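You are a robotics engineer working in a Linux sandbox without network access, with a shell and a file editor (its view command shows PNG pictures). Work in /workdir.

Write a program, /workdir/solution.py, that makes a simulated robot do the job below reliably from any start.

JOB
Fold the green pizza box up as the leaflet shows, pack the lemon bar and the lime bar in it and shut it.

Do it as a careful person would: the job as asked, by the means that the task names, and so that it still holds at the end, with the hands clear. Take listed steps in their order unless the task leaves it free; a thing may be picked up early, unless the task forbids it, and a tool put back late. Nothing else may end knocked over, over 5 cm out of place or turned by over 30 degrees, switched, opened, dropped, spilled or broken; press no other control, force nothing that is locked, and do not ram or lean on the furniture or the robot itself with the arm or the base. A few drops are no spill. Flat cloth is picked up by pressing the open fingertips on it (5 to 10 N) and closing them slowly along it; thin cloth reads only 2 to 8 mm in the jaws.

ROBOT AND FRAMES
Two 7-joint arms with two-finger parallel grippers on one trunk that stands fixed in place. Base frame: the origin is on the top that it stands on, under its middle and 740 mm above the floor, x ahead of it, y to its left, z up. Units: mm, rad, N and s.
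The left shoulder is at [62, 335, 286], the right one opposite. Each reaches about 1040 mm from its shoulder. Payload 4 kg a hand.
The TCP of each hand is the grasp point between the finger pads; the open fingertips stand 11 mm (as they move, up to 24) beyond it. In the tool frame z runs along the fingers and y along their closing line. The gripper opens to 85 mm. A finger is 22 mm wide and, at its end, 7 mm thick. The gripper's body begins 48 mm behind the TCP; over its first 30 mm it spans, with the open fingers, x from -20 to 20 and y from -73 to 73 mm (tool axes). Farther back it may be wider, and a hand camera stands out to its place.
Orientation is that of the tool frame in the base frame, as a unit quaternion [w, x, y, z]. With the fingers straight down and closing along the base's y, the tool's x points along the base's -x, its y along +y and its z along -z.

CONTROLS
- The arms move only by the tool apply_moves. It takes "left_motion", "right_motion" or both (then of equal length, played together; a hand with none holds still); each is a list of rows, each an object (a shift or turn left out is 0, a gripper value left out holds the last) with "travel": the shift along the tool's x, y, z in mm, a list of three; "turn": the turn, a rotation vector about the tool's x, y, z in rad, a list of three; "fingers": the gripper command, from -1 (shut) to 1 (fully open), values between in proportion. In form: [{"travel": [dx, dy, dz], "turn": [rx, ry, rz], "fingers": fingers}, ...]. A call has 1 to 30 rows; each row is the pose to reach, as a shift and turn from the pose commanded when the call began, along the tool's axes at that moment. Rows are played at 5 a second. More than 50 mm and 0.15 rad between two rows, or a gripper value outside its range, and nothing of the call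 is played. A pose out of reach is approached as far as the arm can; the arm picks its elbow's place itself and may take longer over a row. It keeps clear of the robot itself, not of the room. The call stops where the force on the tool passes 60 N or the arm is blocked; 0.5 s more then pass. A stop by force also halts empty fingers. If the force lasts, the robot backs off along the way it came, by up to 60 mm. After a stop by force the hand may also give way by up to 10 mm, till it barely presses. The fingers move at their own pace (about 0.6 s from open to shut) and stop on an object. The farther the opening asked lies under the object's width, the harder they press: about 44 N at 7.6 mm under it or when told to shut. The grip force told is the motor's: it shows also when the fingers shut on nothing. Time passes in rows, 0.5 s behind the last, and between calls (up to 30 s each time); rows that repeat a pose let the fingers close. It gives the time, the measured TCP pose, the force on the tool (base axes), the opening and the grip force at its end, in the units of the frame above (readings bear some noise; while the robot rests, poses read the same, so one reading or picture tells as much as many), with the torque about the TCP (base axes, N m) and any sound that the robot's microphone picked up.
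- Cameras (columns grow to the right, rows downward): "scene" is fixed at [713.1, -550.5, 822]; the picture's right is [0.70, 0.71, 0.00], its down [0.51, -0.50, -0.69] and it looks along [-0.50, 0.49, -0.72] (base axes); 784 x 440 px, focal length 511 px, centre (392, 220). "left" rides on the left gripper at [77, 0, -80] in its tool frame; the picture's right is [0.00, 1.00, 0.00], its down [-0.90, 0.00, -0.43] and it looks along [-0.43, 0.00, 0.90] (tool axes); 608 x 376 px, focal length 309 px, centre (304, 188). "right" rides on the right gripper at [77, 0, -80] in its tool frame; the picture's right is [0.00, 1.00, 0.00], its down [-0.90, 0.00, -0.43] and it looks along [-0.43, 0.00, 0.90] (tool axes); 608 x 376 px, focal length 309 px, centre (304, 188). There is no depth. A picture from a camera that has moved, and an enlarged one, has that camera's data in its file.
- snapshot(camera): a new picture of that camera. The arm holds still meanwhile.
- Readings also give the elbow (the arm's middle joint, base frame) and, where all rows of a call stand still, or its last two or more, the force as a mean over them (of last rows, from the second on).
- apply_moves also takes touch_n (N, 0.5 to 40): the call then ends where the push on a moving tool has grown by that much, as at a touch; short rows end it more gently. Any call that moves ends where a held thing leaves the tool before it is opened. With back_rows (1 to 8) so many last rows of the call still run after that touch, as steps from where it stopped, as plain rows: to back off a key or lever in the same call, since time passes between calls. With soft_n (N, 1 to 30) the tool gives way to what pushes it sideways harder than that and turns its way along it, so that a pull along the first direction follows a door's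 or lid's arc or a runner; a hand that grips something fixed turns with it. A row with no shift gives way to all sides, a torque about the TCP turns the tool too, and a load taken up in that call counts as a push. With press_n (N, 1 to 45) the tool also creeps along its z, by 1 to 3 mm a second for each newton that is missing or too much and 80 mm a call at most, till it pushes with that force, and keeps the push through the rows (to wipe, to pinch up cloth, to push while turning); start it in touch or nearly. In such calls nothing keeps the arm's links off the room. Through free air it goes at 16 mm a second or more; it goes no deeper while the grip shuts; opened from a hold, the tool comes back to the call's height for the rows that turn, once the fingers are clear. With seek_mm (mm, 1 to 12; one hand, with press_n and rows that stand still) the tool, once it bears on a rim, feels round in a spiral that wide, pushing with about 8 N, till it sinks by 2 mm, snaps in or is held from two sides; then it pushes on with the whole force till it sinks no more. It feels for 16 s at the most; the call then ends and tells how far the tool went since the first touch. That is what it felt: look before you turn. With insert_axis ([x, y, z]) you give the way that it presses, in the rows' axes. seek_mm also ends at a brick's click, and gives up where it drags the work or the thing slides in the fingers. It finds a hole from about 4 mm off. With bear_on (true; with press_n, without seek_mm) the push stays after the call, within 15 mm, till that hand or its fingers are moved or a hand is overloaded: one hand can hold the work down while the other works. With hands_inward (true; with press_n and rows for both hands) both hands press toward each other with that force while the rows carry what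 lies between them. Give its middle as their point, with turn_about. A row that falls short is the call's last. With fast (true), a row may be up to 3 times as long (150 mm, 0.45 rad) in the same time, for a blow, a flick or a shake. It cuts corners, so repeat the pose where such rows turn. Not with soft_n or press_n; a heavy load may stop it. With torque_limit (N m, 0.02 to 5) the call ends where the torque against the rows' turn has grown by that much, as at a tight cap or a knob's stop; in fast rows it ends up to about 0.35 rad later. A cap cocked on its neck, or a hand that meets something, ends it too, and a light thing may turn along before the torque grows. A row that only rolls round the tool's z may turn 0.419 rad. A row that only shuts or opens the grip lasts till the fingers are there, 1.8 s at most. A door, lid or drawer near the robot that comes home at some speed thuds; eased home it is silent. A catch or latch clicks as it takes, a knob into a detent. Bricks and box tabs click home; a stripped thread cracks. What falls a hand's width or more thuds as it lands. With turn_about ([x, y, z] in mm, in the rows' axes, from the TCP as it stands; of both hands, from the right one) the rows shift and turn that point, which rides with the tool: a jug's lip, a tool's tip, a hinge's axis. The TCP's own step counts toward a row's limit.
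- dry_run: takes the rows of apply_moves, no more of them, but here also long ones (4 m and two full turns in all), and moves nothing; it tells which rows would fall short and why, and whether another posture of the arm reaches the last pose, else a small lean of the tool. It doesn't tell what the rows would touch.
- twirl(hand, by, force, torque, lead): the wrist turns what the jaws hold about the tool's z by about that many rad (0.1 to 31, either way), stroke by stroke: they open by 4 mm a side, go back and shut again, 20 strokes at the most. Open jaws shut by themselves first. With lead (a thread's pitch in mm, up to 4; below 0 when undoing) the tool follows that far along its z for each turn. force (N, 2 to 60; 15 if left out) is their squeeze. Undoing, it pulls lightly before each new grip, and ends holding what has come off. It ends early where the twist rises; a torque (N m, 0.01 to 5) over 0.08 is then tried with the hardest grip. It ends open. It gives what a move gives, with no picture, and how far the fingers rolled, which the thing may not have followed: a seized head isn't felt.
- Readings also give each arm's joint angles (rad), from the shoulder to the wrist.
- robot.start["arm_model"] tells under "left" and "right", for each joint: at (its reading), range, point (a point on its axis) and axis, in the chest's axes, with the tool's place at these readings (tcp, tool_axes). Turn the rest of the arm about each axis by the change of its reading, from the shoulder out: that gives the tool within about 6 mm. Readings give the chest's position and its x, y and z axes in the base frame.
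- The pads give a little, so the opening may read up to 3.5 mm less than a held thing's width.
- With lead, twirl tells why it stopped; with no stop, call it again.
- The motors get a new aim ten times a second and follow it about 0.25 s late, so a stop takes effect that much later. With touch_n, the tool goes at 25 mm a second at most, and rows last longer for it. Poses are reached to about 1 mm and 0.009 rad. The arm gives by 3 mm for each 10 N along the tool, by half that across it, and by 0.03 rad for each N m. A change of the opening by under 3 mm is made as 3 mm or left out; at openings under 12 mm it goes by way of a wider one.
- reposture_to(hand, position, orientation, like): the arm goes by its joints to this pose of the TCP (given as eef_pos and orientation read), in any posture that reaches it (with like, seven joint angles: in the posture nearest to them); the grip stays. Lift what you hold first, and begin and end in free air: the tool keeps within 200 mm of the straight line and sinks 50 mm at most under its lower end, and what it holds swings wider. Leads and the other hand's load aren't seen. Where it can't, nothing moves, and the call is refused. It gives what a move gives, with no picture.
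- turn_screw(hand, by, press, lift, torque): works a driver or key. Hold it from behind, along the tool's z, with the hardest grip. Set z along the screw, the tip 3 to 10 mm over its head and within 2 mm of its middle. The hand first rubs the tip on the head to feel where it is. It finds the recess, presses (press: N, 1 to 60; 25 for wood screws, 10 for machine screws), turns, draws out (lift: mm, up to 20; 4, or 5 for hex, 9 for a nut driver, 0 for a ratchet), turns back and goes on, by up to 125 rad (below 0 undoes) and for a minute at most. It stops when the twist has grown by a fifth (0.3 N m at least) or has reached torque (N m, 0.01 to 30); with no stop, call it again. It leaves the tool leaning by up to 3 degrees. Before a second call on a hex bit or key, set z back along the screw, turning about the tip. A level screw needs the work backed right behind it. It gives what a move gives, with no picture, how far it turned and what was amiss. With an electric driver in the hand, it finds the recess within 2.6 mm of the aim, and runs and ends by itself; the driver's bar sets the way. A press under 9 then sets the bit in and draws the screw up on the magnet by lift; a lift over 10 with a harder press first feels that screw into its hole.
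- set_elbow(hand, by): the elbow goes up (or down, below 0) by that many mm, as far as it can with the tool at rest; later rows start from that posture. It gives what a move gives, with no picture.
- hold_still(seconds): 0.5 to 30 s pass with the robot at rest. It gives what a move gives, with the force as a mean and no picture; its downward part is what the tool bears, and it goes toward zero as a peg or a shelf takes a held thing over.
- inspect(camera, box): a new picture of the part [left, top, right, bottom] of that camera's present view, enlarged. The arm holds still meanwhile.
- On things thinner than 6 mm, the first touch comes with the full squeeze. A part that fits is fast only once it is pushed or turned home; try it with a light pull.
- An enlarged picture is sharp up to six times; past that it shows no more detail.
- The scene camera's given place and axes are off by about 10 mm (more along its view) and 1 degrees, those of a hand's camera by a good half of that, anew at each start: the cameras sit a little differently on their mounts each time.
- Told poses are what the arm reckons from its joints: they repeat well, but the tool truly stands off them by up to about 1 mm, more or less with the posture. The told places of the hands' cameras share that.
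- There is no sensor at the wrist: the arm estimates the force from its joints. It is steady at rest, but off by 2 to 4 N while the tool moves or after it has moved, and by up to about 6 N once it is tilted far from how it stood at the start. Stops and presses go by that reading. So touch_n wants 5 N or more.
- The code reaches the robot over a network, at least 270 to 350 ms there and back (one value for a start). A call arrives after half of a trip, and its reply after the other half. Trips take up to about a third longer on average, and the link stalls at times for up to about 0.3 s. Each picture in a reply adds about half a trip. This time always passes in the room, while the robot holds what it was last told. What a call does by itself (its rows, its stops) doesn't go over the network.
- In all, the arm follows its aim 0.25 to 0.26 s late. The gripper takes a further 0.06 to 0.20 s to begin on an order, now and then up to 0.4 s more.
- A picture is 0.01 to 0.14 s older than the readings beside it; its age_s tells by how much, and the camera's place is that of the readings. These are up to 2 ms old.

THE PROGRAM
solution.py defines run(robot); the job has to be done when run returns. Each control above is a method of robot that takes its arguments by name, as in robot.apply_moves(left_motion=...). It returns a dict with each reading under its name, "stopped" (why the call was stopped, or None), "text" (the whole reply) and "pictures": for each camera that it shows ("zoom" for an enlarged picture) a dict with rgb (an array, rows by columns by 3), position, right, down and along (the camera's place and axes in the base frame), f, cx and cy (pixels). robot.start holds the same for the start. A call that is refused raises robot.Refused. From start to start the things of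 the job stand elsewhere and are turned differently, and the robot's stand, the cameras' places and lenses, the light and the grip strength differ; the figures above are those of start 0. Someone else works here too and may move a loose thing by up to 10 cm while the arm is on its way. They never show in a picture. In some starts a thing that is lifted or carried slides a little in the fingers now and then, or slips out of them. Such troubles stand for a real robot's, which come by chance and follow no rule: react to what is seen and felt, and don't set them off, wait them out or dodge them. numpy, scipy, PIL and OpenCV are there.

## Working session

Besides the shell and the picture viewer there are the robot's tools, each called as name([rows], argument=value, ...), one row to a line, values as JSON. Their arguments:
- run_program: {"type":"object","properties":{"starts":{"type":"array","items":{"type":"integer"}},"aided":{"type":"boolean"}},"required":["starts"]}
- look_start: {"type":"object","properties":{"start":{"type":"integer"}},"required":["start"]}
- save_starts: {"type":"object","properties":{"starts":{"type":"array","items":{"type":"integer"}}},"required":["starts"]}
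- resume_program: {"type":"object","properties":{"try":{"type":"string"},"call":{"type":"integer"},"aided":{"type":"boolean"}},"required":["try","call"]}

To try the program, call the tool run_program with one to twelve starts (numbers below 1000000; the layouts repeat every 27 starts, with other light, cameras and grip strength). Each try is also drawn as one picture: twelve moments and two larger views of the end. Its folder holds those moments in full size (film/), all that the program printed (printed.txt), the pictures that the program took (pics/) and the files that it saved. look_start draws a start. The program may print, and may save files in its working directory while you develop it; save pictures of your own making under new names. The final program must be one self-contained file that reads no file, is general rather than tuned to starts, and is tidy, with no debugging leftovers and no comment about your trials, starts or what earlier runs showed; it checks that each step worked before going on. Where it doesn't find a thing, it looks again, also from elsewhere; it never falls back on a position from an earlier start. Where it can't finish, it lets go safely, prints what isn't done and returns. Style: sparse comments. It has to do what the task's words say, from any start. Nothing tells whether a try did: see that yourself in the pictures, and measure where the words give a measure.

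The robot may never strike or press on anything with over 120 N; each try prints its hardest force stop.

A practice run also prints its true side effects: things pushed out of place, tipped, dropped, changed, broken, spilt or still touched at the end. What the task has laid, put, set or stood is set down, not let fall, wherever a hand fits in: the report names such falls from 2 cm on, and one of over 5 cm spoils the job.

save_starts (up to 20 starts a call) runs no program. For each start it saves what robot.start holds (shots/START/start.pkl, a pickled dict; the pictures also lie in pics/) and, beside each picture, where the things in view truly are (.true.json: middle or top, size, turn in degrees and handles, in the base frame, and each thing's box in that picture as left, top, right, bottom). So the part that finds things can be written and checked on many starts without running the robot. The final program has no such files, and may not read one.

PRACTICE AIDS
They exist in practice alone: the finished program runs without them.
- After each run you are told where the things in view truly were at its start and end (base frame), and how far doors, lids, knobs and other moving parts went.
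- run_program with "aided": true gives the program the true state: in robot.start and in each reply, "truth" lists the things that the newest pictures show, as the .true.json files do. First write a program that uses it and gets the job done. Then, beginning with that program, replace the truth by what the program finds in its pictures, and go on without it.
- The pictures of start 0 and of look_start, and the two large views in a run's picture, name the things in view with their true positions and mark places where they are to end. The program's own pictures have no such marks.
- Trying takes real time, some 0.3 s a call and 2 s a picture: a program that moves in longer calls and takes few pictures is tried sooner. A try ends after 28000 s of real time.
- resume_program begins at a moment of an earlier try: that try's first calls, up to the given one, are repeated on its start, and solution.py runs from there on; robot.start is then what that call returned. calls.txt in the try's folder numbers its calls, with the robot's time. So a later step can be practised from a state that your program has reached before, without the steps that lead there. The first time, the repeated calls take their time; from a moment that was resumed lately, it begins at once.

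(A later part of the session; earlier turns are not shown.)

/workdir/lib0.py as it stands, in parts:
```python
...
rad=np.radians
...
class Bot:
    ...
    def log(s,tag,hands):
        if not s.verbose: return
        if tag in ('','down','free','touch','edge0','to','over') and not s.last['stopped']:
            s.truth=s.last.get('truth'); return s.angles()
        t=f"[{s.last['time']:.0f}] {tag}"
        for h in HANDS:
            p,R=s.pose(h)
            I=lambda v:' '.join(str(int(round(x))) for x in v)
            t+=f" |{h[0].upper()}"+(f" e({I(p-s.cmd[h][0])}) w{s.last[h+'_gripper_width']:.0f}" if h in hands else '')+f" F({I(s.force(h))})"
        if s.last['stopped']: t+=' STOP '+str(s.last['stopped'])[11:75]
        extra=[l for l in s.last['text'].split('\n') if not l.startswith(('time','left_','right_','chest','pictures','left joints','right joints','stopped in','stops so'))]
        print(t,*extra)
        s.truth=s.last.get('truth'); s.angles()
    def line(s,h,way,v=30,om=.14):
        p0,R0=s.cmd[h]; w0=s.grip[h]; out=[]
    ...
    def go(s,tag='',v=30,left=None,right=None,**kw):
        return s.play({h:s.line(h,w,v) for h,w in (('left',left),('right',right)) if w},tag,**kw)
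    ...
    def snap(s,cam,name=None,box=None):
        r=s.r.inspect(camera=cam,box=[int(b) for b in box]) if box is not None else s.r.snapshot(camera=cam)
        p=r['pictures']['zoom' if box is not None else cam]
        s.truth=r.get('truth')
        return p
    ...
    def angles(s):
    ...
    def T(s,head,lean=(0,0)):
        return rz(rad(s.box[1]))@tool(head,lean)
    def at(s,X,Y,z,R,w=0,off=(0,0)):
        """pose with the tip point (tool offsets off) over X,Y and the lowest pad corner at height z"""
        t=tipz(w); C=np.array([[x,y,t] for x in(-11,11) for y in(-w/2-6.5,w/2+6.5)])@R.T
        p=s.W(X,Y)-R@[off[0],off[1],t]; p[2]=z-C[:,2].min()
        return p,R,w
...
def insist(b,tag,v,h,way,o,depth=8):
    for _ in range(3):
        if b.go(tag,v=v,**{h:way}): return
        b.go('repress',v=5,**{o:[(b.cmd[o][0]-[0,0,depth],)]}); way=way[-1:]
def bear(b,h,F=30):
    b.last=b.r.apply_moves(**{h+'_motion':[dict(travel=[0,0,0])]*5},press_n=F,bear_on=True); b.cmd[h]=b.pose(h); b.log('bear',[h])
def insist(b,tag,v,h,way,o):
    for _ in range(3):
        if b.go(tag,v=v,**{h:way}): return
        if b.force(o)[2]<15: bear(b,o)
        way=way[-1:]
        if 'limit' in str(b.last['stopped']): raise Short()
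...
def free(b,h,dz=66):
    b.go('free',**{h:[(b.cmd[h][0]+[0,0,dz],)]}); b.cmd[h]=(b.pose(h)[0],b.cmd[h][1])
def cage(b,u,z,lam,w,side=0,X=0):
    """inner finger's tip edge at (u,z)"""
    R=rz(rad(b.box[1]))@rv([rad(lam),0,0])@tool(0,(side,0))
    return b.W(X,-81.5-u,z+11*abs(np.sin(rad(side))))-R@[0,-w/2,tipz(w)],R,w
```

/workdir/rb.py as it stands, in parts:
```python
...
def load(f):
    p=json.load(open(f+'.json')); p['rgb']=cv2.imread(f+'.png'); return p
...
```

View /workdir/v/leaf.png

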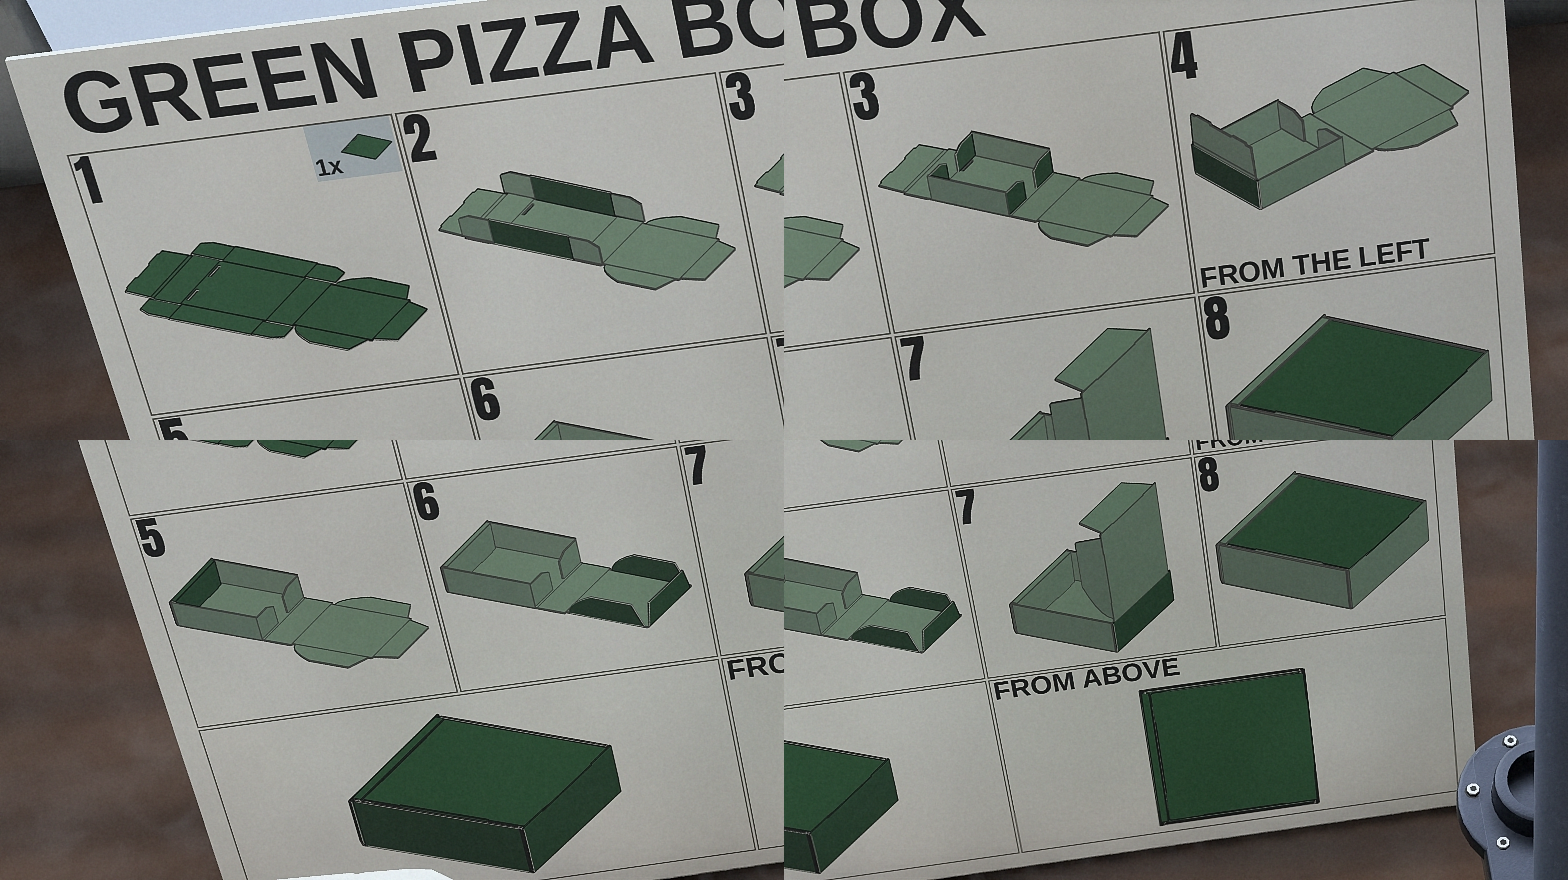

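```bash
cd /workdir; cat runs/038_start26/printed.txt; tail -30 runs/038_start26/calls.txt | cut -c1-200; echo; cat runs/041_start26/printed.txt
```

```text
      T: pizza box=[213, -127, 1]y178 lemon bar=[242, 140, 10]y-119 lime bar=[19, 144, 10]y160 LBE=86 IW=57 BW=1 LS=87 WT=46 RBE=94 FW=51 RS=90 L=-0
[258] bear |L F(0 -1 -1) |R e(0 0 0) w0 F(-3 3 38)
[263] turn |L e(1 0 0) w50 F(1 -2 0) |R F(-3 3 38)
[266] roll |L e(-1 1 -1) w44 F(2 0 -2) |R F(-2 3 38)
      T: FW=84 LS=86
[268] roll |L e(-1 0 0) w35 F(-1 1 0) |R F(-2 2 38)
      T: WT=47 FW=88
[269] roll |L e(0 0 0) w32 F(1 0 1) |R F(-2 2 38)
      T: WT=54 IW=64
[271] roll |L e(0 0 0) w26 F(1 -2 2) |R F(-3 2 38)
      T: WT=62 IW=81 LS=87
[273] roll |L e(0 0 1) w20 F(2 -3 0) |R F(-2 1 36) STOP row 2 (left hand): the held thing left the tool; the commanded p
      T: WT=65 IW=92
[274] roll |L e(0 0 1) w20 F(2 -2 2) |R F(-2 1 35)
[275] roll |L e(0 0 1) w16 F(0 -2 2) |R F(-3 1 36)
      T: WT=66 IW=100 FW=89 LS=88
[277] roll |L e(0 -1 0) w11 F(0 -3 1) |R F(-3 0 36)
      T: WT=68 IW=108 FW=90
[278] roll |L e(0 0 2) w10 F(0 -1 4) |R F(-3 0 35)
      T: WT=70
[279] roll |L e(0 0 3) w10 F(1 -2 6) |R F(-4 0 36)
[280] roll |L e(0 0 6) w10 F(0 -1 13) |R F(-4 1 35)
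      T: IW=110 BW=0
[282] roll |L e(0 -1 0) w32 F(1 -3 0) |R F(-3 1 34)
      T: WT=62 IW=97 FW=88 BW=1
[284] roll |L e(0 0 0) w32 F(2 -2 -1) |R F(-2 1 35)
      T: IW=64 WT=46 LS=87 FW=51
91 239.1 s apply_moves
92 240.3 s apply_moves
93 241.8 s apply_moves
94 242.1 s snapshot
95 244.1 s apply_moves
96 245.2 s apply_moves
97 246.4 s apply_moves
98 247.6 s apply_moves
99 248.6 s apply_moves
100 249.8 s apply_moves
101 250.9 s apply_moves
102 252.1 s apply_moves
103 253.1 s apply_moves
104 255.7 s apply_moves
105 256.0 s snapshot
106 257.9 s apply_moves
107 262.8 s apply_moves
108 265.8 s apply_moves
109 267.7 s apply_moves
110 268.9 s apply_moves
111 270.8 s apply_moves
112 272.7 s apply_moves
113 273.7 s apply_moves
114 275.2 s apply_moves
115 276.6 s apply_moves
116 277.7 s apply_moves
117 278.7 s apply_moves
118 280.3 s apply_moves
119 281.7 s apply_moves
120 284.0 s apply_moves

      T: pizza box=[212, -130, 1]y179 lemon bar=[242, 140, 10]y-119 lime bar=[19, 144, 10]y160 LS=87 RS=90 RFE=92 LFE=82 FW=19 RBE=94 LBE=86 IW=1 L=-0
      T: pizza box=[212, -130, 2]y179
[227] bear |L F(1 -2 -2) |R e(0 0 0) w0 F(0 -4 36)
      T: pizza box=[212, -130, 1]y179
[234] raise |L e(0 1 0) w0 F(1 0 -1) |R F(0 -4 37)
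      T: IW=5 WT=6 FW=87 LS=86 LFE=89
[238] wt |L e(0 0 3) w0 F(0 -1 8) |R F(0 -4 36)
      T: WT=81 IW=9 FW=91 RFE=95 LS=88 LFE=97
[240] iw |L e(1 -3 3) w0 F(1 -4 6) |R F(0 -4 36)
      T: IW=35 WT=99 RFE=93 LFE=92 LS=90 RS=91
[242] wait1 |L F(1 -4 5) |R F(0 -4 36)
      T: WT=98 RFE=92 LS=91 LFE=91
[245] off |L e(0 0 0) w0 F(0 -1 0) |R F(0 -4 37)
      T: IW=16 LS=90 WT=54 RFE=90 FW=51 LFE=88
[252] turn |L e(1 0 0) w50 F(1 -1 -1) |R F(0 -3 36)
      T: pizza box=[212, -129, 1]y179
[254] turn |L e(0 0 0) w51 F(3 -2 0) |R F(0 -3 36)
      T: WT=67 IW=19 FW=55
[256] roll |L e(0 0 0) w46 F(0 1 0) |R F(0 -3 37)
      T: WT=64 IW=18 FW=85 LFE=89
[258] roll |L e(0 -1 0) w32 F(1 -2 0) |R F(0 -3 36)
      T: WT=89 IW=23 FW=90 BW=1 LFE=90
[261] roll |L e(1 -1 4) w18 F(0 -1 8) |R F(0 -3 36)
      T: WT=98 IW=59
[262] roll |L e(1 -2 6) w17 F(0 -2 10) |R F(0 -3 37)
      T: WT=97 IW=62 FW=89
      T: pizza box=[211, -129, 2]y179 BW=0
      T: IW=63
[269] top |L F(0 -2 10) |R e(0 0 1) w0 F(-2 1 5)
[270] top |L F(-1 -2 11) |R e(0 0 6) w0 F(-4 -1 14)
      T: WT=96
[271] top |L F(0 -2 10) |R e(0 0 9) w0 F(-5 -2 25)
[273] up |L F(0 -2 11) |R e(0 -1 1) w0 F(-2 1 -1)
      T: IW=64
[274] open |L e(0 0 0) w33 F(2 -2 2) |R F(-3 1 -1)
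      T: pizza box=[211, -126, 2]y179 WT=93 IW=52 FW=88 L=0
[276] up |L e(1 0 -1) w33 F(1 -2 -2) |R F(-3 1 -1)
      T: pizza box=[211, -117, 30]y179t9 WT=77 RFE=89 IW=47 FW=83 LFE=89 BW=3 L=3
```

```bash
cd /workdir; cat e19.py; echo ----; cat e21.py; cat runs/030_start26/printed.txt; cat runs/032_start26/printed.txt; cat e17.py e18.py
```

```text
def run(robot):
    b=Bot(robot); b.snap('scene'); b.angles(); b.box=b.tbox
    R=b.T(0); sx=1
    b.go(right=[b.at(-70,0,90,b.T(180,(-10,0)))])
    b.go(left=[b.at(100,0,75,R)])
    press(b,'right',-45,0,b.T(180,(-10,0)),25)
    P=lambda u,z:b.at(sx*(76.5+u),0,z,R,0,(-11,0))
    b.go('repush',v=15,left=[P(20,63),P(20,35),P(0.5,35),P(0.5,35),P(20,35),P(20,70)])
    free(b,'right')
    b.box=b.tbox
    H=b.T(90,(-10,0)); F=b.T(90)
    P=lambda u,z:b.at(0,-81.5-u,z,F,0,(11,0))
    b.go('to',left=[b.at(0,-130,80,b.T(45)),P(112,70),P(112,20)])
    press(b,'right',0,62,H,38)
    way=edge(b,'left',lambda u,z:P(u+58.3,z),48.2)
    b.go('set',v=8,left=way[:3]+[P(92,22),P(84,36),P(112,30),P(112,1)])
    b.go('curl',v=8,left=[P(104,1),P(99,14),P(91,32),P(78,50),P(62,63),P(45,66),P(30,54),P(15,42)]); wait(b,2)
    b.go('back',v=20,left=[P(40,60),P(90,55),P(90,1)]); f0=b.force('left')
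    n=unit(P(1,0)[0]-P(0,0)[0]); u=56
    for _ in range(3):
        b.go('crease',v=8,left=[P(u,1)]); f=(b.force('left')-f0)@n
        if f>6: break
        u-=4
    b.go('raise',v=8,left=[P(u*np.cos(a),u*np.sin(a)*.8+1) for a in rad([10,20,30,42,55])]+[P(15,33),P(4,33)]); wait(b,4)
    b.box=b.tbox
    S=lambda u,z,lam,w:straddle(b,u,z,lam,w,-16)
    b.go('turn',left=[P(30,33),P(70,45),S(85,80,0,50),S(80,43,36,50)])
    b.zoom(b.W(0,-60,30))
    G=lambda v,*way:insist(b,'roll',v,'left',list(way),'right')
    G(10,S(30,41,42,46),S(6,40,42,45))
    G(6,S(5,40,30,39))
    G(6,S(4,40,20,35))
    G(4,S(4,39,10,32))
    G(4,S(4,33,0,26))
    b.zoom(b.W(0,-60,30))
    G(4,S(3,26,0,20))
    G(4,S(3,22,0,15))
    G(4,S(2,20,0,9),(None,),(None,))
    b.zoom(b.W(0,-60,30))
    G(4,S(0,17,0,4),(None,),(None,))
    G(10,S(12,17,0,32),(None,),(None,))
    G(10,S(12,80,0,32))
    b.zoom(b.W(0,-60,30))
----
def run(robot):
    b=Bot(robot); b.snap('scene'); b.angles(); b.box=b.tbox
    bear(b,'right',30)
    S=lambda u,z,lam,w,X=-30:straddle(b,u,z,lam,w,-16,X)
    G=lambda v,*way:insist(b,'roll',v,'left',list(way),'right')
    G(10,S(30,41,42,46),S(6,40,42,45),S(5,40,30,39),S(4,40,20,35),S(4,39,10,32))
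    G(4,S(4,33,0,26),S(3,28,0,20),S(3,25,0,15))
    G(4,S(2,25,0,9),(None,),(None,))
    G(4,S(-2,25,0,0),(None,),(None,))
    G(4,S(-2,19,0,0))
    G(4,S(-2,13,0,0))
    G(4,S(-2,7,0,0))
    wait(b,3)
    G(4,S(2,13,0,9),(None,),(None,))
    free(b,'right',80)
    R=b.T(90,(8,15))
    b.go('to',right=[b.at(58,-20,80,R),b.at(58,-78,66,R)])
    b.go('top',v=4,right=[b.at(58,-78,50,R)])
    b.go('top',v=4,right=[b.at(58,-78,44,R)])
    b.go('top',v=4,right=[b.at(58,-78,40,R)])
    b.go('up',right=[b.at(58,-78,70,R),b.at(58,0,90,R)])
    G(10,S(12,17,0,32),(None,),(None,))
    G(10,S(12,80,0,32))
      T: pizza box=[212, -130, 2]y179 lemon bar=[242, 140, 10]y-119 lime bar=[19, 144, 10]y160 RS=82 LS=92 RFE=92 RBE=94 LFE=82 LBE=86 WT=1
      T: L=-0
[190] bear |L F(0 -1 -1) |R e(0 0 0) w0 F(-4 -2 25)
[193] repush |L e(-1 0 0) w0 F(1 -2 -1) |R F(-4 -2 25)
      T: RS=90
[204] bear |L F(2 -1 0) |R e(0 0 0) w0 F(2 -3 38)
      T: pizza box=[212, -130, 1]y179
      T: WT=0 FW=-0
      T: FW=0
[210] edge1 |L e(0 6 1) w0 F(4 10 3) |R F(2 -2 38)
      T: FW=-0
[212] lift |L e(-1 0 0) w0 F(0 -2 0) |R F(2 -3 38)
      T: LS=91
[216] set |L e(-1 0 0) w0 F(2 -2 0) |R F(2 -4 38)
      T: pizza box=[212, -131, 1]y179 IW=10 WT=-0 FW=0
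[221] curl |L e(0 0 0) w0 F(1 0 1) |R F(2 -4 38)
      T: IW=123 WT=14 FW=13 LS=90
[224] wait2 |L F(0 0 1) |R F(2 -4 38)
      T: WT=13
[226] back |L e(-1 1 0) w0 F(1 0 -1) |R F(2 -3 38)
      T: pizza box=[212, -130, 1]y179 IW=68 WT=3 FW=5
[228] crease |L e(-1 3 0) w0 F(0 3 0) |R F(2 -3 38)
      T: IW=84 WT=5 FW=6
[229] crease |L e(-1 6 -1) w0 F(0 9 1) |R F(2 -3 38)
      T: IW=86 FW=5
[232] raise |L e(0 0 0) w0 F(1 0 1) |R F(2 -4 38)
      T: pizza box=[212, -131, 1]y179 WT=4 FW=87 IW=68 LFE=89 LS=86
[237] wait4 |L F(1 0 0) |R F(2 -3 38)
      T: pizza box=[212, -130, 1]y179
[242] turn |L e(-1 0 1) w50 F(1 -1 -1) |R F(2 -3 38)
      T: FW=48 LFE=84
[246] roll |L e(-1 1 0) w44 F(1 2 0) |R F(2 -3 38)
      T: IW=76 FW=84 LFE=89
[247] roll |L e(-1 1 1) w39 F(0 1 0) |R F(2 -3 38)
      T: WT=6 IW=89 FW=85
[248] roll |L e(0 0 1) w35 F(1 1 1) |R F(2 -3 38)
      T: WT=7 IW=98 FW=88
[249] roll |L e(-1 0 1) w32 F(0 -1 2) |R F(2 -2 38)
      T: WT=9 IW=109 FW=87
[251] roll |L e(0 -1 2) w26 F(-2 -4 1) |R F(2 -2 38) STOP row 3 (left hand): the held thing left the tool; the commanded p
      T: WT=11 IW=128 FW=89 LFE=90 LS=87
[252] roll |L e(0 0 1) w26 F(-2 -4 2) |R F(2 -3 38)
      T: IW=129 FW=90
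      T: IW=130
[254] roll |L e(0 -1 2) w21 F(-3 -6 4) |R F(2 -2 39)
      T: WT=20 IW=131 FW=91 RFE=91 LS=88
[255] roll |L e(1 -2 4) w16 F(-2 -4 8) |R F(2 -2 38)
      T: WT=34 IW=128 RFE=90
[256] roll |L e(0 -2 3) w13 F(-1 -6 6) |R F(2 -2 38)
      T: WT=45 IW=126
      T: WT=47 IW=125
[259] roll |L e(1 -1 4) w9 F(-2 -2 11) |R F(2 -2 38)
      T: WT=58 IW=121
[260] roll |L e(0 1 -1) w32 F(0 -3 -1) |R F(2 -2 38)
      T: IW=117 WT=44 FW=89
[262] roll |L e(0 1 0) w32 F(0 -1 -1) |R F(1 -2 38)
      T: IW=76 WT=27 FW=52 LFE=86
      T: pizza box=[212, -130, 1]y179 lemon bar=[242, 140, 10]y-119 lime bar=[19, 144, 10]y160 IW=68 LBE=86 WT=4 RBE=94 FW=48 LFE=84 LS=86 RS=90 RFE=92 L=-0
[245] bear |L F(1 -2 -1) |R e(0 0 0) w0 F(1 -3 32)
[249] roll |L e(0 -1 1) w32 F(1 -1 1) |R F(1 -2 29)
      T: LFE=90 WT=9 IW=108 FW=89
[251] roll |L e(1 -3 6) w20 F(-1 -6 12) |R F(1 -2 29)
      T: WT=23 IW=129 FW=91 LS=87 RFE=91
[253] roll |L e(1 -2 2) w13 F(-1 -4 3) |R F(1 -2 29)
      T: WT=46 IW=125 RFE=90
[254] roll |L e(1 -1 1) w10 F(-1 -4 2) |R F(1 -2 29)
      T: WT=55 IW=123 LS=88
[255] roll |L e(1 -1 6) w9 F(-3 0 14) |R F(1 -2 29)
      T: WT=58 IW=121
[256] roll |L e(1 -1 12) w9 F(-4 2 27) |R F(1 -2 29)
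      T: WT=60 IW=120
[258] roll |L e(2 -1 13) w9 F(-4 3 29) |R F(1 -2 29)
      T: IW=119
[262] wait3 |L F(-4 3 28) |R F(1 -2 29)
      T: WT=61
[263] roll |L e(0 -1 -1) w11 F(0 -6 0) |R F(1 -2 29)
      T: IW=121 WT=57
      T: pizza box=[212, -129, 2]y179 IW=120
{'left': ([1.33, 0.827, 0.606, 1.775, -0.77, 1.021, -0.288], [141.0, 27.8, 568.1]), 'right': ([0.796, 0.211, 0.113, 2.529, -0.323, 0.438, -1.979], [126.2, -270.0, 697.0])}
Traceback (most recent call last):
  File "solution.py", line 237, in run
    b.go('to',right=[b.at(58,-20,80,R),b.at(58,-78,66,R)])
    ~~~~^^^^^^^^^^^^^^^^^^^^^^^^^^^^^^^^^^^^^^^^^^^^^^^^^^
  File "solution.py", line 112, in go
    return s.play({h:s.line(h,w,v) for h,w in (('left',left),('right',right)) if w},tag,**kw)
           ~~~~~~^^^^^^^^^^^^^^^^^^^^^^^^^^^^^^^^^^^^^^^^^^^^^^^^^^^^^^^^^^^^^^^^^^^^^^^^^^^^
  File "solution.py", line 85, in play
    print({h:(s.last[h+'_joint angles'],s.last[h+'_elbow']) for h in HANDS}); raise Short()
                                                                              ^^^^^^^^^^^^^
<run_path>.Short
def run(robot):
    b=Bot(robot); b.snap('scene'); b.angles(); b.box=b.tbox
    b.go(left=[(None,None,0)],right=[(None,None,0)])
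    cfg=(('right','left',-1,b.T(180),b.T(0,(12,0))),('left','right',1,b.T(0),b.T(180,(-10,0))))
    for h,o,sx,R,H in cfg:
        P=lambda u,z:b.at(sx*(76.5+u),0,z,R,0,(-11,0))
        b.go(**{h:[P(57,70),P(57,20)]})
        press(b,o,-45*sx,0,H,38)
        way=edge(b,h,P,51)
        b.go('fold',v=8,**{h:way+fold_path(P,42,40,162 if sx<0 else 170)}); wait(b,5)
        b.go('back',v=20,**{h:[P(-15,48),P(22,48)]})
        if sx<0:
            b.go('fold',v=12,**{h:fold_path(P,42,80,162)}); wait(b,5)
            b.go('back',v=20,**{h:[P(-15,48),P(22,48)]})
        wait(b,5)
        b.go(**{h:[P(22,70)]})
        free(b,o)
def run(robot):
    b=Bot(robot); b.snap('scene'); b.angles(); b.box=b.tbox
    cfg=(('right','left',-1,b.T(180),b.T(0,(12,0))),('left','right',1,b.T(0),b.T(180,(-10,0))))
    for h,o,sx,R,H in cfg[::-1]:
        b.go(**{h:[b.at(sx*100,0,70,R)]})
        press(b,o,-45*sx,0,H,15)
        for sy in (-1,1):
            Rr={(1,1):b.T(0,(0,-15)),(1,-1):b.T(70)}.get((sx,sy),b.T(180,(-12,0)))
            way=ear_path(b,sx,sy,Rr)
            pre=[ear_path(b,sx,sy,Rr,a0=a)[0] for a in (-55,-35)]
            b.go('sweep',v=12,**{h:[up(pre[0],45)]+pre+way}); wait(b,3)
            b.go('out',v=15,**{h:way[:6:-1]+[up(way[6],45)]})
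        P=lambda u,z:b.at(sx*(76.5+u),0,z,R,0,(-11,0))
        b.go('repush',v=15,**{h:[P(20,63),P(20,35),P(0.5,35),P(0.5,35),P(20,35),P(20,70)]})
        free(b,o)
    H=b.T(90,(-10,0)); F=b.T(90)
    P=lambda u,z:b.at(0,-81.5-u,z,F,0,(11,0))
    b.go('to',left=[b.at(0,-130,80,b.T(45)),P(112,70),P(112,20)])
    press(b,'right',0,62,H,38)
    way=edge(b,'left',lambda u,z:P(u+58.3,z),48.2)
    b.go('set',v=8,left=way[:3]+[P(92,22),P(84,36),P(112,30),P(112,1)])
    b.go('curl',v=8,left=[P(104,1),P(99,14),P(91,32),P(78,50),P(62,63),P(45,66),P(30,54),P(15,42)]); wait(b,2)
    b.go('back',v=20,left=[P(40,60),P(90,55),P(90,1)]); f0=b.force('left')
    n=unit(P(1,0)[0]-P(0,0)[0]); u=56
    for _ in range(3):
        b.go('crease',v=8,left=[P(u,1)]); f=(b.force('left')-f0)@n
        if f>6: break
        u-=4
    b.go('raise',v=8,left=[P(u*np.cos(a),u*np.sin(a)*.8+1) for a in rad([10,20,30,42,55])]+[P(15,33),P(4,33)]); wait(b,4)
    S=lambda u,z,lam,w:straddle(b,u,z,lam,w,-16)
    b.go('turn',left=[P(30,33),P(70,45),S(85,80,0,50),S(80,43,36,50)])
    b.zoom(b.W(0,-60,30))
    G=lambda v,*way:insist(b,'roll',v,'left',list(way),'right')
    G(10,S(30,41,42,46),S(6,40,42,45))
    G(6,S(5,40,30,39))
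    G(6,S(4,40,20,35))
    G(4,S(4,39,10,32))
    G(4,S(4,33,0,26))
    b.zoom(b.W(0,-60,30))
    G(4,S(3,26,0,20))
    G(4,S(3,22,0,15))
    G(4,S(2,20,0,9),(None,),(None,))
    b.zoom(b.W(0,-60,30))
    G(4,S(0,17,0,4),(None,),(None,))
    G(10,S(12,17,0,32),(None,),(None,))
    G(10,S(12,80,0,32))
    b.zoom(b.W(0,-60,30))
```

```bash
cd /workdir; cat > e30.py <<'EOF'
def run(robot):
    b=Bot(robot); b.snap('scene'); b.angles(); b.box=b.tbox
    bear(b,'right',35)
    S=lambda u,z,lam,w,side=0:cage(b,u-w*np.cos(rad(lam)),z+w*np.sin(rad(lam)),lam,w,side,35)
    b.go('turn',left=[(b.cmd['left'][0]+[0,0,30],),b.at(20,-130,110,b.T(180)),b.at(20,-130,110,b.T(90)),S(75,90,0,50,-14),S(70,43,30,50,-14)])
    G=lambda tag,v,*way:insist(b,tag,v,'left',list(way),'right')
    G('roll',10,S(30,41,30,48,-14),S(6,40,30,45,-8))
    G('roll',6,S(4,40,25,39,-6),S(3,40,20,35,-4))
    G('roll',4,S(3,39,10,32))
    G('roll',4,S(3,33,0,26))
    G('roll',4,S(3,29,0,20))
    G('roll',4,S(2,28,0,15))
    G('roll',4,S(2,28,0,9),(None,),(None,))
    free(b,'right',70)
    R=b.T(180,(-16,0))
    b.go('to',right=[b.at(-60,20,80,b.T(135,(-16,0))),b.at(-62,-20,80,R),b.at(-56,-78,70,R)])
    for z in (54,50,46,42):
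        b.go('top',v=4,right=[b.at(-56,-78,z,R)])
    G('open',10,S(3,28,0,14),(None,),(None,))
    G('open',10,S(12,28,0,32),(None,),(None,))
    b.go('up',right=[b.at(-56,-78,70,R),b.at(-70,0,90,R)])
    G('up',10,S(12,80,0,32))
EOF
cat lib0.py e30.py > solution.py
```

```text
(no output)
```

resume_program(try="037_start26", call=104, aided=true)

```text
start 26: the program ran to its end; ended at 294 s after 21 calls; force stops 0; side effects: none; picture: runs/042_start26/film.png
truly, at the start (base frame, mm): green pizza box middle [203.0, -123.0, 2.0], turned 179.0 degrees; lemon bar middle [242.0, 140.0, 10.0], turned -119.0 degrees; green pizza box inside top [203.0, -125.0, 3.0], turned 179.0 degrees; lime bar middle [19.0, 144.0, 10.0], turned 160.0 degrees; green pizza box left back ear middle [303.0, -231.0, 2.0], turned to 0.0 degrees (shut 90.0, open 0.0); green pizza box left lid wing middle [291.0, -337.0, 2.0], turned to 0.0 degrees (shut 90.0, open 0.0); green pizza box left front ear middle [307.0, -17.0, 2.0], turned to -0.0 degrees (shut 90.0, open 0.0); green pizza box left side middle [305.0, -125.0, 2.0], turned to -0.0 degrees (shut 90.0, open 0.0); green pizza box lid middle [200.0, -332.0, 2.0], turned to 0.0 degrees (shut 90.0, open 0.0); green pizza box back wall middle [201.0, -230.0, 2.0], turned to -0.0 degrees (shut 90.0, open 0.0); green pizza box inner wall middle [206.0, 42.0, 2.0], turned to 0.0 degrees (shut 90.0, open 0.0); green pizza box lid flap middle [198.0, -429.0, 2.0], turned to 0.0 degrees (shut 90.0, open 0.0); green pizza box wall top middle [205.0, 13.0, 2.0], turned to -0.0 degrees (shut 90.0, open 0.0); green pizza box front wall middle [205.0, -16.0, 2.0], turned to -0.0 degrees (shut 90.0, open 0.0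); green pizza box right lid wing middle [108.0, -334.0, 2.0], turned to 0.0 degrees (shut 90.0, open 0.0); green pizza box right back ear middle [99.0, -228.0, 2.0], turned to 0.0 degrees (shut 90.0, open 0.0)
truly, at the end (base frame, mm): green pizza box middle [214.0, -126.0, 2.0], turned 178.0 degrees; lemon bar middle [242.0, 140.0, 10.0], turned -119.0 degrees; green pizza box inside top [214.0, -127.0, 3.0], turned 178.0 degrees; lime bar middle [19.0, 144.0, 10.0], turned 160.0 degrees; green pizza box wall top middle [216.0, -47.0, 54.0], turned to 69.8 degrees (shut 90.0, open 0.0); green pizza box inner wall middle [216.0, -51.0, 30.0], turned to 108.2 degrees (shut 90.0, open 0.0); green pizza box front wall middle [216.0, -44.0, 27.0], turned to 89.8 degrees (shut 90.0, open 0.0); green pizza box left side middle [291.0, -128.0, 27.0], turned to 88.4 degrees (shut 90.0, open 0.0); green pizza box left front ear middle [264.0, -49.0, 28.0], turned to 89.6 degrees (shut 90.0, open 0.0); green pizza box right side middle [137.0, -124.0, 27.0], turned to 89.7 degrees (shut 90.0, open 0.0); green pizza box left back ear middle [260.0, -207.0, 28.0], turned to 86.1 degrees (shut 90.0, open 0.0); green pizza box right back ear middle [163.0, -201.0, 27.0], turned to 94.0 degrees (shut 90.0, open 0.0); green pizza box back wall middle [211.0, -233.0, 2.0], turned to -0.0 degrees (shut 90.0, open 0.0); green pizza box left lid wing middle [299.0, -341.0, 2.0], turned to 0.0 degrees (shut 90.0, open 0.0); green pizza box lid middle [208.0, -335.0, 2.0], turned to 0.0 degrees (shut 90.0, open 0.0); green pizza box right lid wing middle [116.0, -336.0, 2.0], turned to 0.0 degrees (shut 90.0, open 0.0)
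truly, parts that move: green pizza box left back ear turns from 90 (shut) to 0 (open) degrees: 0 at the start, 0 to 86.1 on the way, 86.1 at the end; green pizza box left lid wing turns from 90 (shut) to 0 (open) degrees: 0 at the start, 0 to 0 on the way, 0 at the end; green pizza box left front ear turns from 90 (shut) to 0 (open) degrees: -0 at the start, -0 to 89.6 on the way, 89.6 at the end; green pizza box left side turns from 90 (shut) to 0 (open) degrees: -0 at the start, -0 to 88.4 on the way, 88.4 at the end; green pizza box lid turns from 90 (shut) to 0 (open) degrees: 0 at the start, -0.5 to 0 on the way, 0 at the end; green pizza box back wall turns from 90 (shut) to 0 (open) degrees: -0 at the start, -1.4 to 0.5 on the way, -0 at the end; green pizza box inner wall turns from 90 (shut) to 0 (open) degrees: 0 at the start, 0 to 108.7 on the way, 108.2 at the end; green pizza box lid flap turns from 90 (shut) to 0 (open) degrees: 0 at the start, 0 to 0 on the way, 0 at the end
      T: pizza box=[213, -127, 1]y178 lemon bar=[242, 140, 10]y-119 lime bar=[19, 144, 10]y160 LBE=86 IW=57 BW=1 LS=87 WT=46 RBE=94 FW=51 RS=90 L=-0
[258] bear |L F(0 -1 -1) |R e(0 0 0) w0 F(-3 3 38)
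[265] turn |L e(-1 0 0) w51 F(-1 -1 0) |R F(-3 3 38)
[268] turn |L e(-1 0 0) w50 F(1 -1 -1) |R F(-3 2 38)
      T: LS=86
[270] roll |L e(0 1 0) w45 F(2 2 0) |R F(-3 2 38)
      T: FW=82
[271] roll |L e(0 0 -1) w35 F(0 0 -2) |R F(-2 3 38)
      T: WT=49 IW=60 FW=86
[272] roll |L e(1 0 0) w32 F(2 1 1) |R F(-2 2 38)
      T: WT=54 IW=65 FW=87
[274] roll |L e(0 0 1) w26 F(2 0 4) |R F(-3 2 38)
      T: WT=63 IW=80 FW=88 LS=87
[275] roll |L e(0 0 1) w20 F(0 -1 4) |R F(-4 2 38)
      T: WT=64 IW=93 FW=89
[276] roll |L e(0 0 1) w16 F(0 -5 1) |R F(-3 0 36)
      T: WT=66 IW=100
[278] roll |L e(0 -1 -1) w10 F(0 -6 -1) |R F(-3 0 36)
      T: WT=69 IW=109 FW=90 LS=88
      T: pizza box=[213, -126, 2]y178 WT=70 BW=0
      T: L=0
[284] top |L F(2 -2 0) |R e(0 1 2) w0 F(-2 0 6)
[285] top |L F(2 -2 0) |R e(0 1 5) w0 F(-4 -2 16)
      T: BW=-0
[286] top |L F(2 -1 0) |R e(0 1 9) w0 F(-6 -2 26)
[287] top |L F(3 -1 0) |R e(0 1 13) w0 F(-7 -3 33)
      T: pizza box=[213, -126, 2]y178t1 IW=108 BW=-1
[289] open |L e(0 1 0) w14 F(1 -2 -1) |R F(-7 -2 32)
      T: pizza box=[214, -126, 3]y178t1 L=-0
[290] open |L e(0 1 0) w32 F(1 -1 1) |R F(-6 -2 32)
[292] up |L F(1 -1 1) |R e(1 0 0) w0 F(-2 1 0)
      T: pizza box=[214, -126, 2]y178 BW=0 L=0
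[294] up |L e(0 0 -1) w32 F(1 -2 -2) |R F(-3 1 0)
```

```bash
cd /workdir; tail -24 runs/042_start26/calls.txt; ls runs/042_start26 runs/042_start26/*/ | head -50; grep -rl -i "click" runs/*/printed.txt
```

```text
102 252.1 s apply_moves
103 253.1 s apply_moves
104 255.7 s apply_moves
105 256.0 s snapshot
106 257.9 s apply_moves
107 264.7 s apply_moves
108 267.7 s apply_moves
109 269.9 s apply_moves
110 271.1 s apply_moves
111 272.3 s apply_moves
112 273.7 s apply_moves
113 274.8 s apply_moves
114 276.3 s apply_moves
115 277.7 s apply_moves
116 279.1 s apply_moves
117 282.8 s apply_moves
118 284.4 s apply_moves
119 285.4 s apply_moves
120 286.4 s apply_moves
121 287.3 s apply_moves
122 288.7 s apply_moves
123 290.3 s apply_moves
124 291.9 s apply_moves
125 293.9 s apply_moves
runs/042_start26:
calls.txt
film
film.png
pics
printed.txt
solution.py

runs/042_start26/film/:
00_253s.png
01_253s.png
02_256s.png
03_256s.png
04_256s.png
05_270s.png
06_270s.png
07_284s.png
08_284s.png
09_284s.png
10_294s.png
11_294s.png

runs/042_start26/pics/:
146_scene.json
146_scene.png
```

View /workdir/runs/042_start26/film.png

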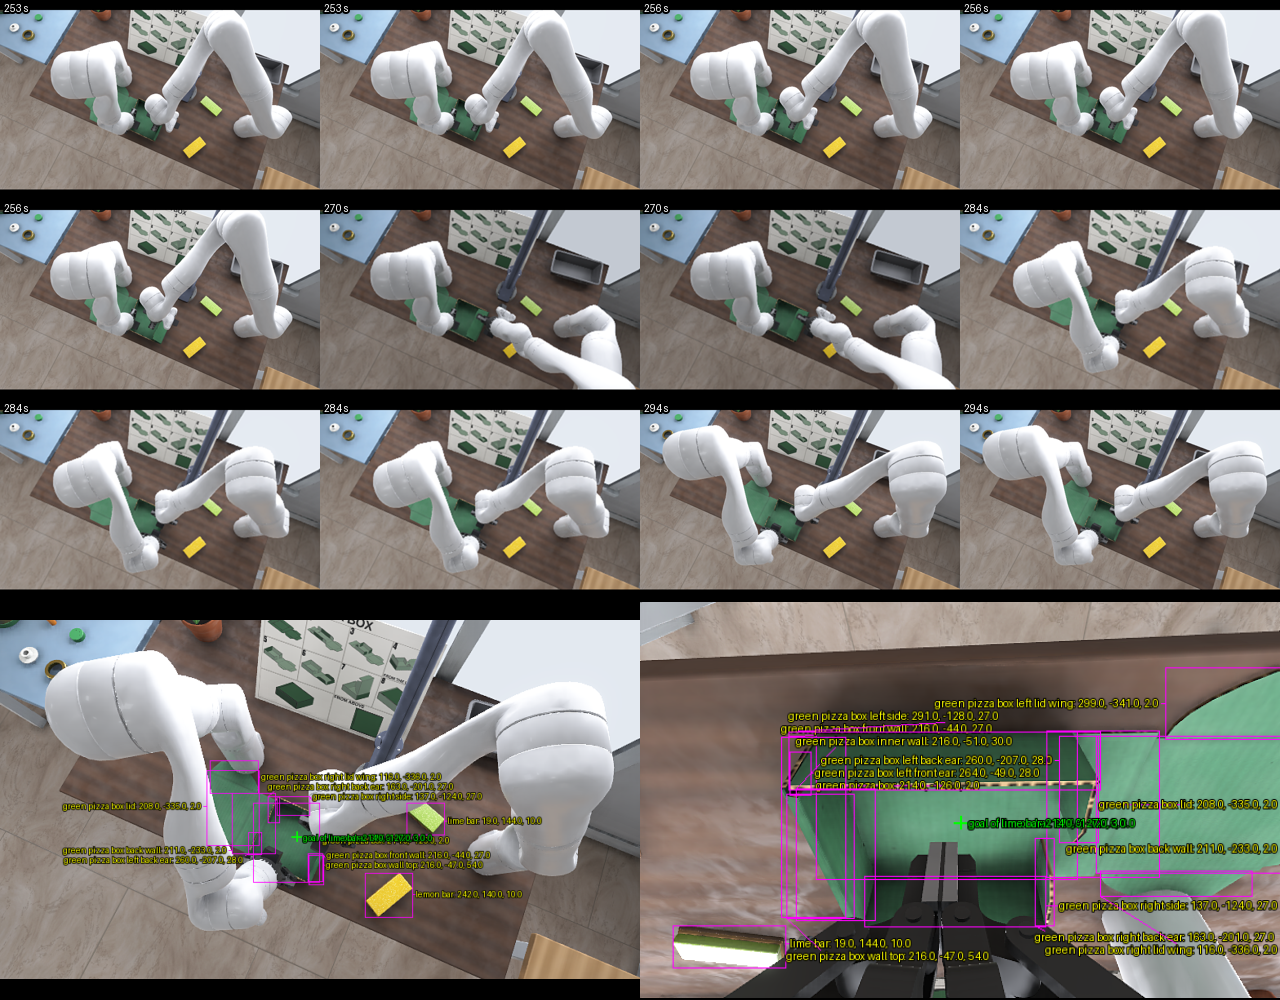

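```bash
cd /workdir; python - <<'EOF'
s=open('lib0.py').read()
s=s.replace("""        if tag in ('','down','free','touch','edge0','to','over') and not s.last['stopped']:
            s.truth""","""        extra=[l for l in s.last['text'].split('\\n') if l and not l.startswith(('time','left_','right_','chest','pictures','left joints','right joints','stopped in','stops so'))]
        if tag in ('','down','free','touch','edge0','to','over') and not s.last['stopped'] and not extra:
            s.truth""")
open('lib0.py','w').write(s)
EOF
cat > e31.py <<'EOF'
def run(robot):
    b=Bot(robot); b.snap('scene'); b.angles(); b.box=b.tbox
    S=lambda u,z,lam,w,side=0:cage(b,u-w*np.cos(rad(lam)),z+w*np.sin(rad(lam)),lam,w,side,35)
    G=lambda tag,v,*way:b.go(tag,v=v,left=list(way))
    G('in',10,S(12,20,0,32))
    G('pinch',10,S(1.5,20,0,12),(None,),(None,))
    G('pinch',10,S(0,20,0,7),(None,),(None,))
    R=b.T(180,(-16,0))
    b.go('to',right=[b.at(-62,-20,80,R),b.at(-56,-78,70,R)])
    for z in (54,50,46,42):
        b.go('top',v=4,right=[b.at(-56,-78,z,R)])
    G('pinch',10,S(-3,20,0,0),(None,),(None,))
    G('open',10,S(3,20,0,14),(None,),(None,))
    G('open',10,S(12,20,0,32),(None,),(None,))
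    b.go('up',right=[b.at(-56,-78,70,R),b.at(-70,0,90,R)])
    G('up',10,S(12,80,0,32))
    print(b.last['text'])
EOF
cat lib0.py e31.py > solution.py
```

```text
(no output)
```

resume_program(try="042_start26", call=125, aided=true)

```text
start 26: the program ran to its end; ended at 314 s after 14 calls; force stops 0; side effects: none; picture: runs/043_start26/film.png
truly, at the start (base frame, mm): green pizza box middle [203.0, -123.0, 2.0], turned 179.0 degrees; lemon bar middle [242.0, 140.0, 10.0], turned -119.0 degrees; green pizza box inside top [203.0, -125.0, 3.0], turned 179.0 degrees; lime bar middle [19.0, 144.0, 10.0], turned 160.0 degrees; green pizza box left back ear middle [303.0, -231.0, 2.0], turned to 0.0 degrees (shut 90.0, open 0.0); green pizza box left lid wing middle [291.0, -337.0, 2.0], turned to 0.0 degrees (shut 90.0, open 0.0); green pizza box left front ear middle [307.0, -17.0, 2.0], turned to -0.0 degrees (shut 90.0, open 0.0); green pizza box left side middle [305.0, -125.0, 2.0], turned to -0.0 degrees (shut 90.0, open 0.0); green pizza box lid middle [200.0, -332.0, 2.0], turned to 0.0 degrees (shut 90.0, open 0.0); green pizza box back wall middle [201.0, -230.0, 2.0], turned to -0.0 degrees (shut 90.0, open 0.0); green pizza box inner wall middle [206.0, 42.0, 2.0], turned to 0.0 degrees (shut 90.0, open 0.0); green pizza box lid flap middle [198.0, -429.0, 2.0], turned to 0.0 degrees (shut 90.0, open 0.0); green pizza box wall top middle [205.0, 13.0, 2.0], turned to -0.0 degrees (shut 90.0, open 0.0); green pizza box front wall middle [205.0, -16.0, 2.0], turned to -0.0 degrees (shut 90.0, open 0.0); green pizza box right lid wing middle [108.0, -334.0, 2.0], turned to 0.0 degrees (shut 90.0, open 0.0); green pizza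 box right back ear middle [99.0, -228.0, 2.0], turned to 0.0 degrees (shut 90.0, open 0.0)
truly, at the end (base frame, mm): green pizza box middle [214.0, -127.0, 2.0], turned 178.0 degrees; lemon bar middle [242.0, 140.0, 10.0], turned -119.0 degrees; green pizza box inside top [214.0, -128.0, 3.0], turned 178.0 degrees; lime bar middle [19.0, 144.0, 10.0], turned 160.0 degrees; green pizza box wall top middle [216.0, -48.0, 53.0], turned to 83.3 degrees (shut 90.0, open 0.0); green pizza box inner wall middle [216.0, -52.0, 28.0], turned to 95.8 degrees (shut 90.0, open 0.0); green pizza box front wall middle [216.0, -45.0, 27.0], turned to 89.5 degrees (shut 90.0, open 0.0); green pizza box left side middle [291.0, -129.0, 27.0], turned to 88.9 degrees (shut 90.0, open 0.0); green pizza box right side middle [138.0, -125.0, 27.0], turned to 89.7 degrees (shut 90.0, open 0.0); green pizza box left back ear middle [261.0, -208.0, 28.0], turned to 86.0 degrees (shut 90.0, open 0.0); green pizza box right back ear middle [164.0, -202.0, 27.0], turned to 93.9 degrees (shut 90.0, open 0.0); green pizza box back wall middle [211.0, -234.0, 2.0], turned to -0.1 degrees (shut 90.0, open 0.0); green pizza box left lid wing middle [300.0, -342.0, 2.0], turned to 0.0 degrees (shut 90.0, open 0.0); green pizza box lid middle [208.0, -336.0, 2.0], turned to 0.1 degrees (shut 90.0, open 0.0); green pizza box right lid wing middle [117.0, -337.0, 2.0], turned to 0.0 degrees (shut 90.0, open 0.0); green pizza box lid flap middle [206.0, -433.0, 2.0], turned to 0.0 degrees (shut 90.0, open 0.0)
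truly, parts that move: green pizza box left back ear turns from 90 (shut) to 0 (open) degrees: 0 at the start, 0 to 86.1 on the way, 86 at the end; green pizza box left lid wing turns from 90 (shut) to 0 (open) degrees: 0 at the start, 0 to 0 on the way, 0 at the end; green pizza box left front ear turns from 90 (shut) to 0 (open) degrees: -0 at the start, -0 to -0 on the way, -0 at the end; green pizza box left side turns from 90 (shut) to 0 (open) degrees: -0 at the start, -0 to 88.9 on the way, 88.9 at the end; green pizza box lid turns from 90 (shut) to 0 (open) degrees: 0 at the start, -0.5 to 0.1 on the way, 0.1 at the end; green pizza box back wall turns from 90 (shut) to 0 (open) degrees: -0 at the start, -1.4 to 0.5 on the way, -0.1 at the end; green pizza box inner wall turns from 90 (shut) to 0 (open) degrees: 0 at the start, 0 to 110.4 on the way, 95.8 at the end; green pizza box lid flap turns from 90 (shut) to 0 (open) degrees: 0 at the start, 0 to 0 on the way, 0 at the end
      T: pizza box=[214, -126, 2]y178 lemon bar=[242, 140, 10]y-119 lime bar=[19, 144, 10]y160 WT=70 IW=108 FW=90 LS=88 RS=90 LBE=86 RBE=94
[296] in |L e(0 0 0) w32 F(0 -3 0) |R F(-3 1 0)
[298] pinch |L e(0 0 0) w12 F(0 -3 1) |R F(-3 1 0)
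[299] pinch |L e(0 -1 0) w9 F(0 -3 0) |R F(-3 1 0)
      T: pizza box=[214, -127, 2]y178 IW=110
[302] top |L F(0 -3 0) |R e(1 0 1) w0 F(-1 -2 5)
[303] top |L F(0 -2 0) |R e(1 0 5) w0 F(-3 -4 14)
      T: BW=-0
[304] top |L F(0 -2 0) |R e(1 0 8) w0 F(-4 -5 20)
      T: pizza box=[214, -127, 2]y178t1 WT=76 IW=104 LS=89 BW=-1
[305] top |L F(1 -2 0) |R e(1 0 11) w0 F(-3 -5 29) heard: click, click
      T: WT=81 IW=100 L=-0
[307] pinch |L e(0 -1 0) w10 F(2 -3 1) |R F(-4 -6 29)
      T: pizza box=[214, -127, 2]y178 BW=-0
[308] open |L e(0 0 0) w14 F(1 -3 0) |R F(-4 -4 28)
      T: pizza box=[214, -127, 3]y178t1 WT=83 IW=97 BW=-1
[310] open |L e(0 0 0) w32 F(1 -2 1) |R F(-4 -4 28)
      T: IW=96
[311] up |L F(1 -2 1) |R e(0 -1 1) w0 F(-1 0 -1)
      T: pizza box=[214, -127, 2]y178 BW=-0 L=0
[313] up |L e(0 0 0) w32 F(2 -2 -1) |R F(-1 0 -1)
time: 313.4
left_eef_pos: [181.7, -47.3, 104.0]
left_orientation: [0.0, 0.016, 1.0, -0.001]
left_contact_force: [1.7, -2.0, -1.1]
left_wrist_torque: [0.26, 0.32, -0.16]
left_gripper_width: 32.5
left_gripper_force: 0.1
left_joint angles: [1.363, 0.489, 0.148, 1.974, -0.11, 0.686, 2.026]
left_elbow: [106.1, 136.8, 656.8]
right_eef_pos: [290.5, -128.7, 116.7]
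right_orientation: [-0.002, 0.99, -0.018, -0.138]
right_contact_force: [-0.9, 0.0, -0.6]
right_wrist_torque: [0.06, 0.01, 0.07]
right_gripper_width: 0.0
right_gripper_force: 22.5
right_joint angles: [0.468, 0.454, -0.122, 2.042, -0.136, 0.88, -0.52]
right_elbow: [227.0, -252.0, 663.8]
left joints allow a turn about the tool's z of: [2.269, -3.665]
chest position: [-0.1, -0.0, 285.7]
chest axes: [[1.0, 0.0, 0.0], [0.0, 1.0, 0.0], [0.0, 0.0, 1.0]]
```

```bash
cd /workdir
tail -3 runs/043_start26/calls.txt; python - <<'EOF'
import json,glob
for t in json.load(open(glob.glob('/workdir/shots/26/pics/*scene.true.json')[0])):
    if 'bar' in t['name'] or t['name']=='green pizza box': print(t)
EOF
cat rect.py | head -40; ls v
```

```text
137 309.8 s apply_moves
138 311.4 s apply_moves
139 313.4 s apply_moves
import pickle,json,numpy as np,cv2
def proj(p,P):
    d=np.asarray(P,float)-np.array(p['position'])
    z=d@np.array(p['along'])
    return np.stack([p['cx']+p['f']*(d@np.array(p['right']))/z,p['cy']+p['f']*(d@np.array(p['down']))/z],-1),z
def rect(p,x0,x1,y0,y1,s,z=0):
    X,Y=np.meshgrid(np.arange(x1,x0,-s),np.arange(y1,y0,-s),indexing='ij')
    uv,d=proj(p,np.stack([X,Y,np.full_like(X,z,dtype=float)],-1))
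    uv[d<0]=-10
    return cv2.remap(p['rgb'],(uv[...,0]-.5).astype('f4'),(uv[...,1]-.5).astype('f4'),cv2.INTER_LINEAR)
if __name__=='__main__':
  for g in range(2):
    T=[]
    for i in range(g*14,min(27,g*14+14)):
        s=pickle.load(open(f'shots/{i}/start.pkl','rb'))
        im=rect(s['pictures']['scene'],-400,700,-800,800,3.4).copy()
        def px(x,y): return int((800-y)/3.4),int((700-x)/3.4)
        for x in range(-400,701,100): cv2.line(im,px(x,800),px(x,770 if x else -800),(255,0,0),1)
        for x in (300,): cv2.line(im,px(x,800),px(x,-800),(255,255,0),1)
        for c in [(0,0),(60,330),(60,-330)]: cv2.circle(im,px(*c),int(46/3.4),(255,0,0),1)
        cv2.putText(im,str(i),(30,25),0,.8,(255,0,255),2)
        T.append(im)
    while len(T)<16: T.append(T[0]*0)
    cv2.imwrite(f'v/r{g}.png',np.vstack([np.hstack(T[k*4:k*4+4]) for k in range(4)])[...,::-1])
blank.png
leaf.png
m.png
m0.png
m1.png
m2.png
r0.png
r1.pngTraceback (most recent call last):
  File "<stdin>", line 3, in <module>
TypeError: string indices must be integers, not 'str'
```

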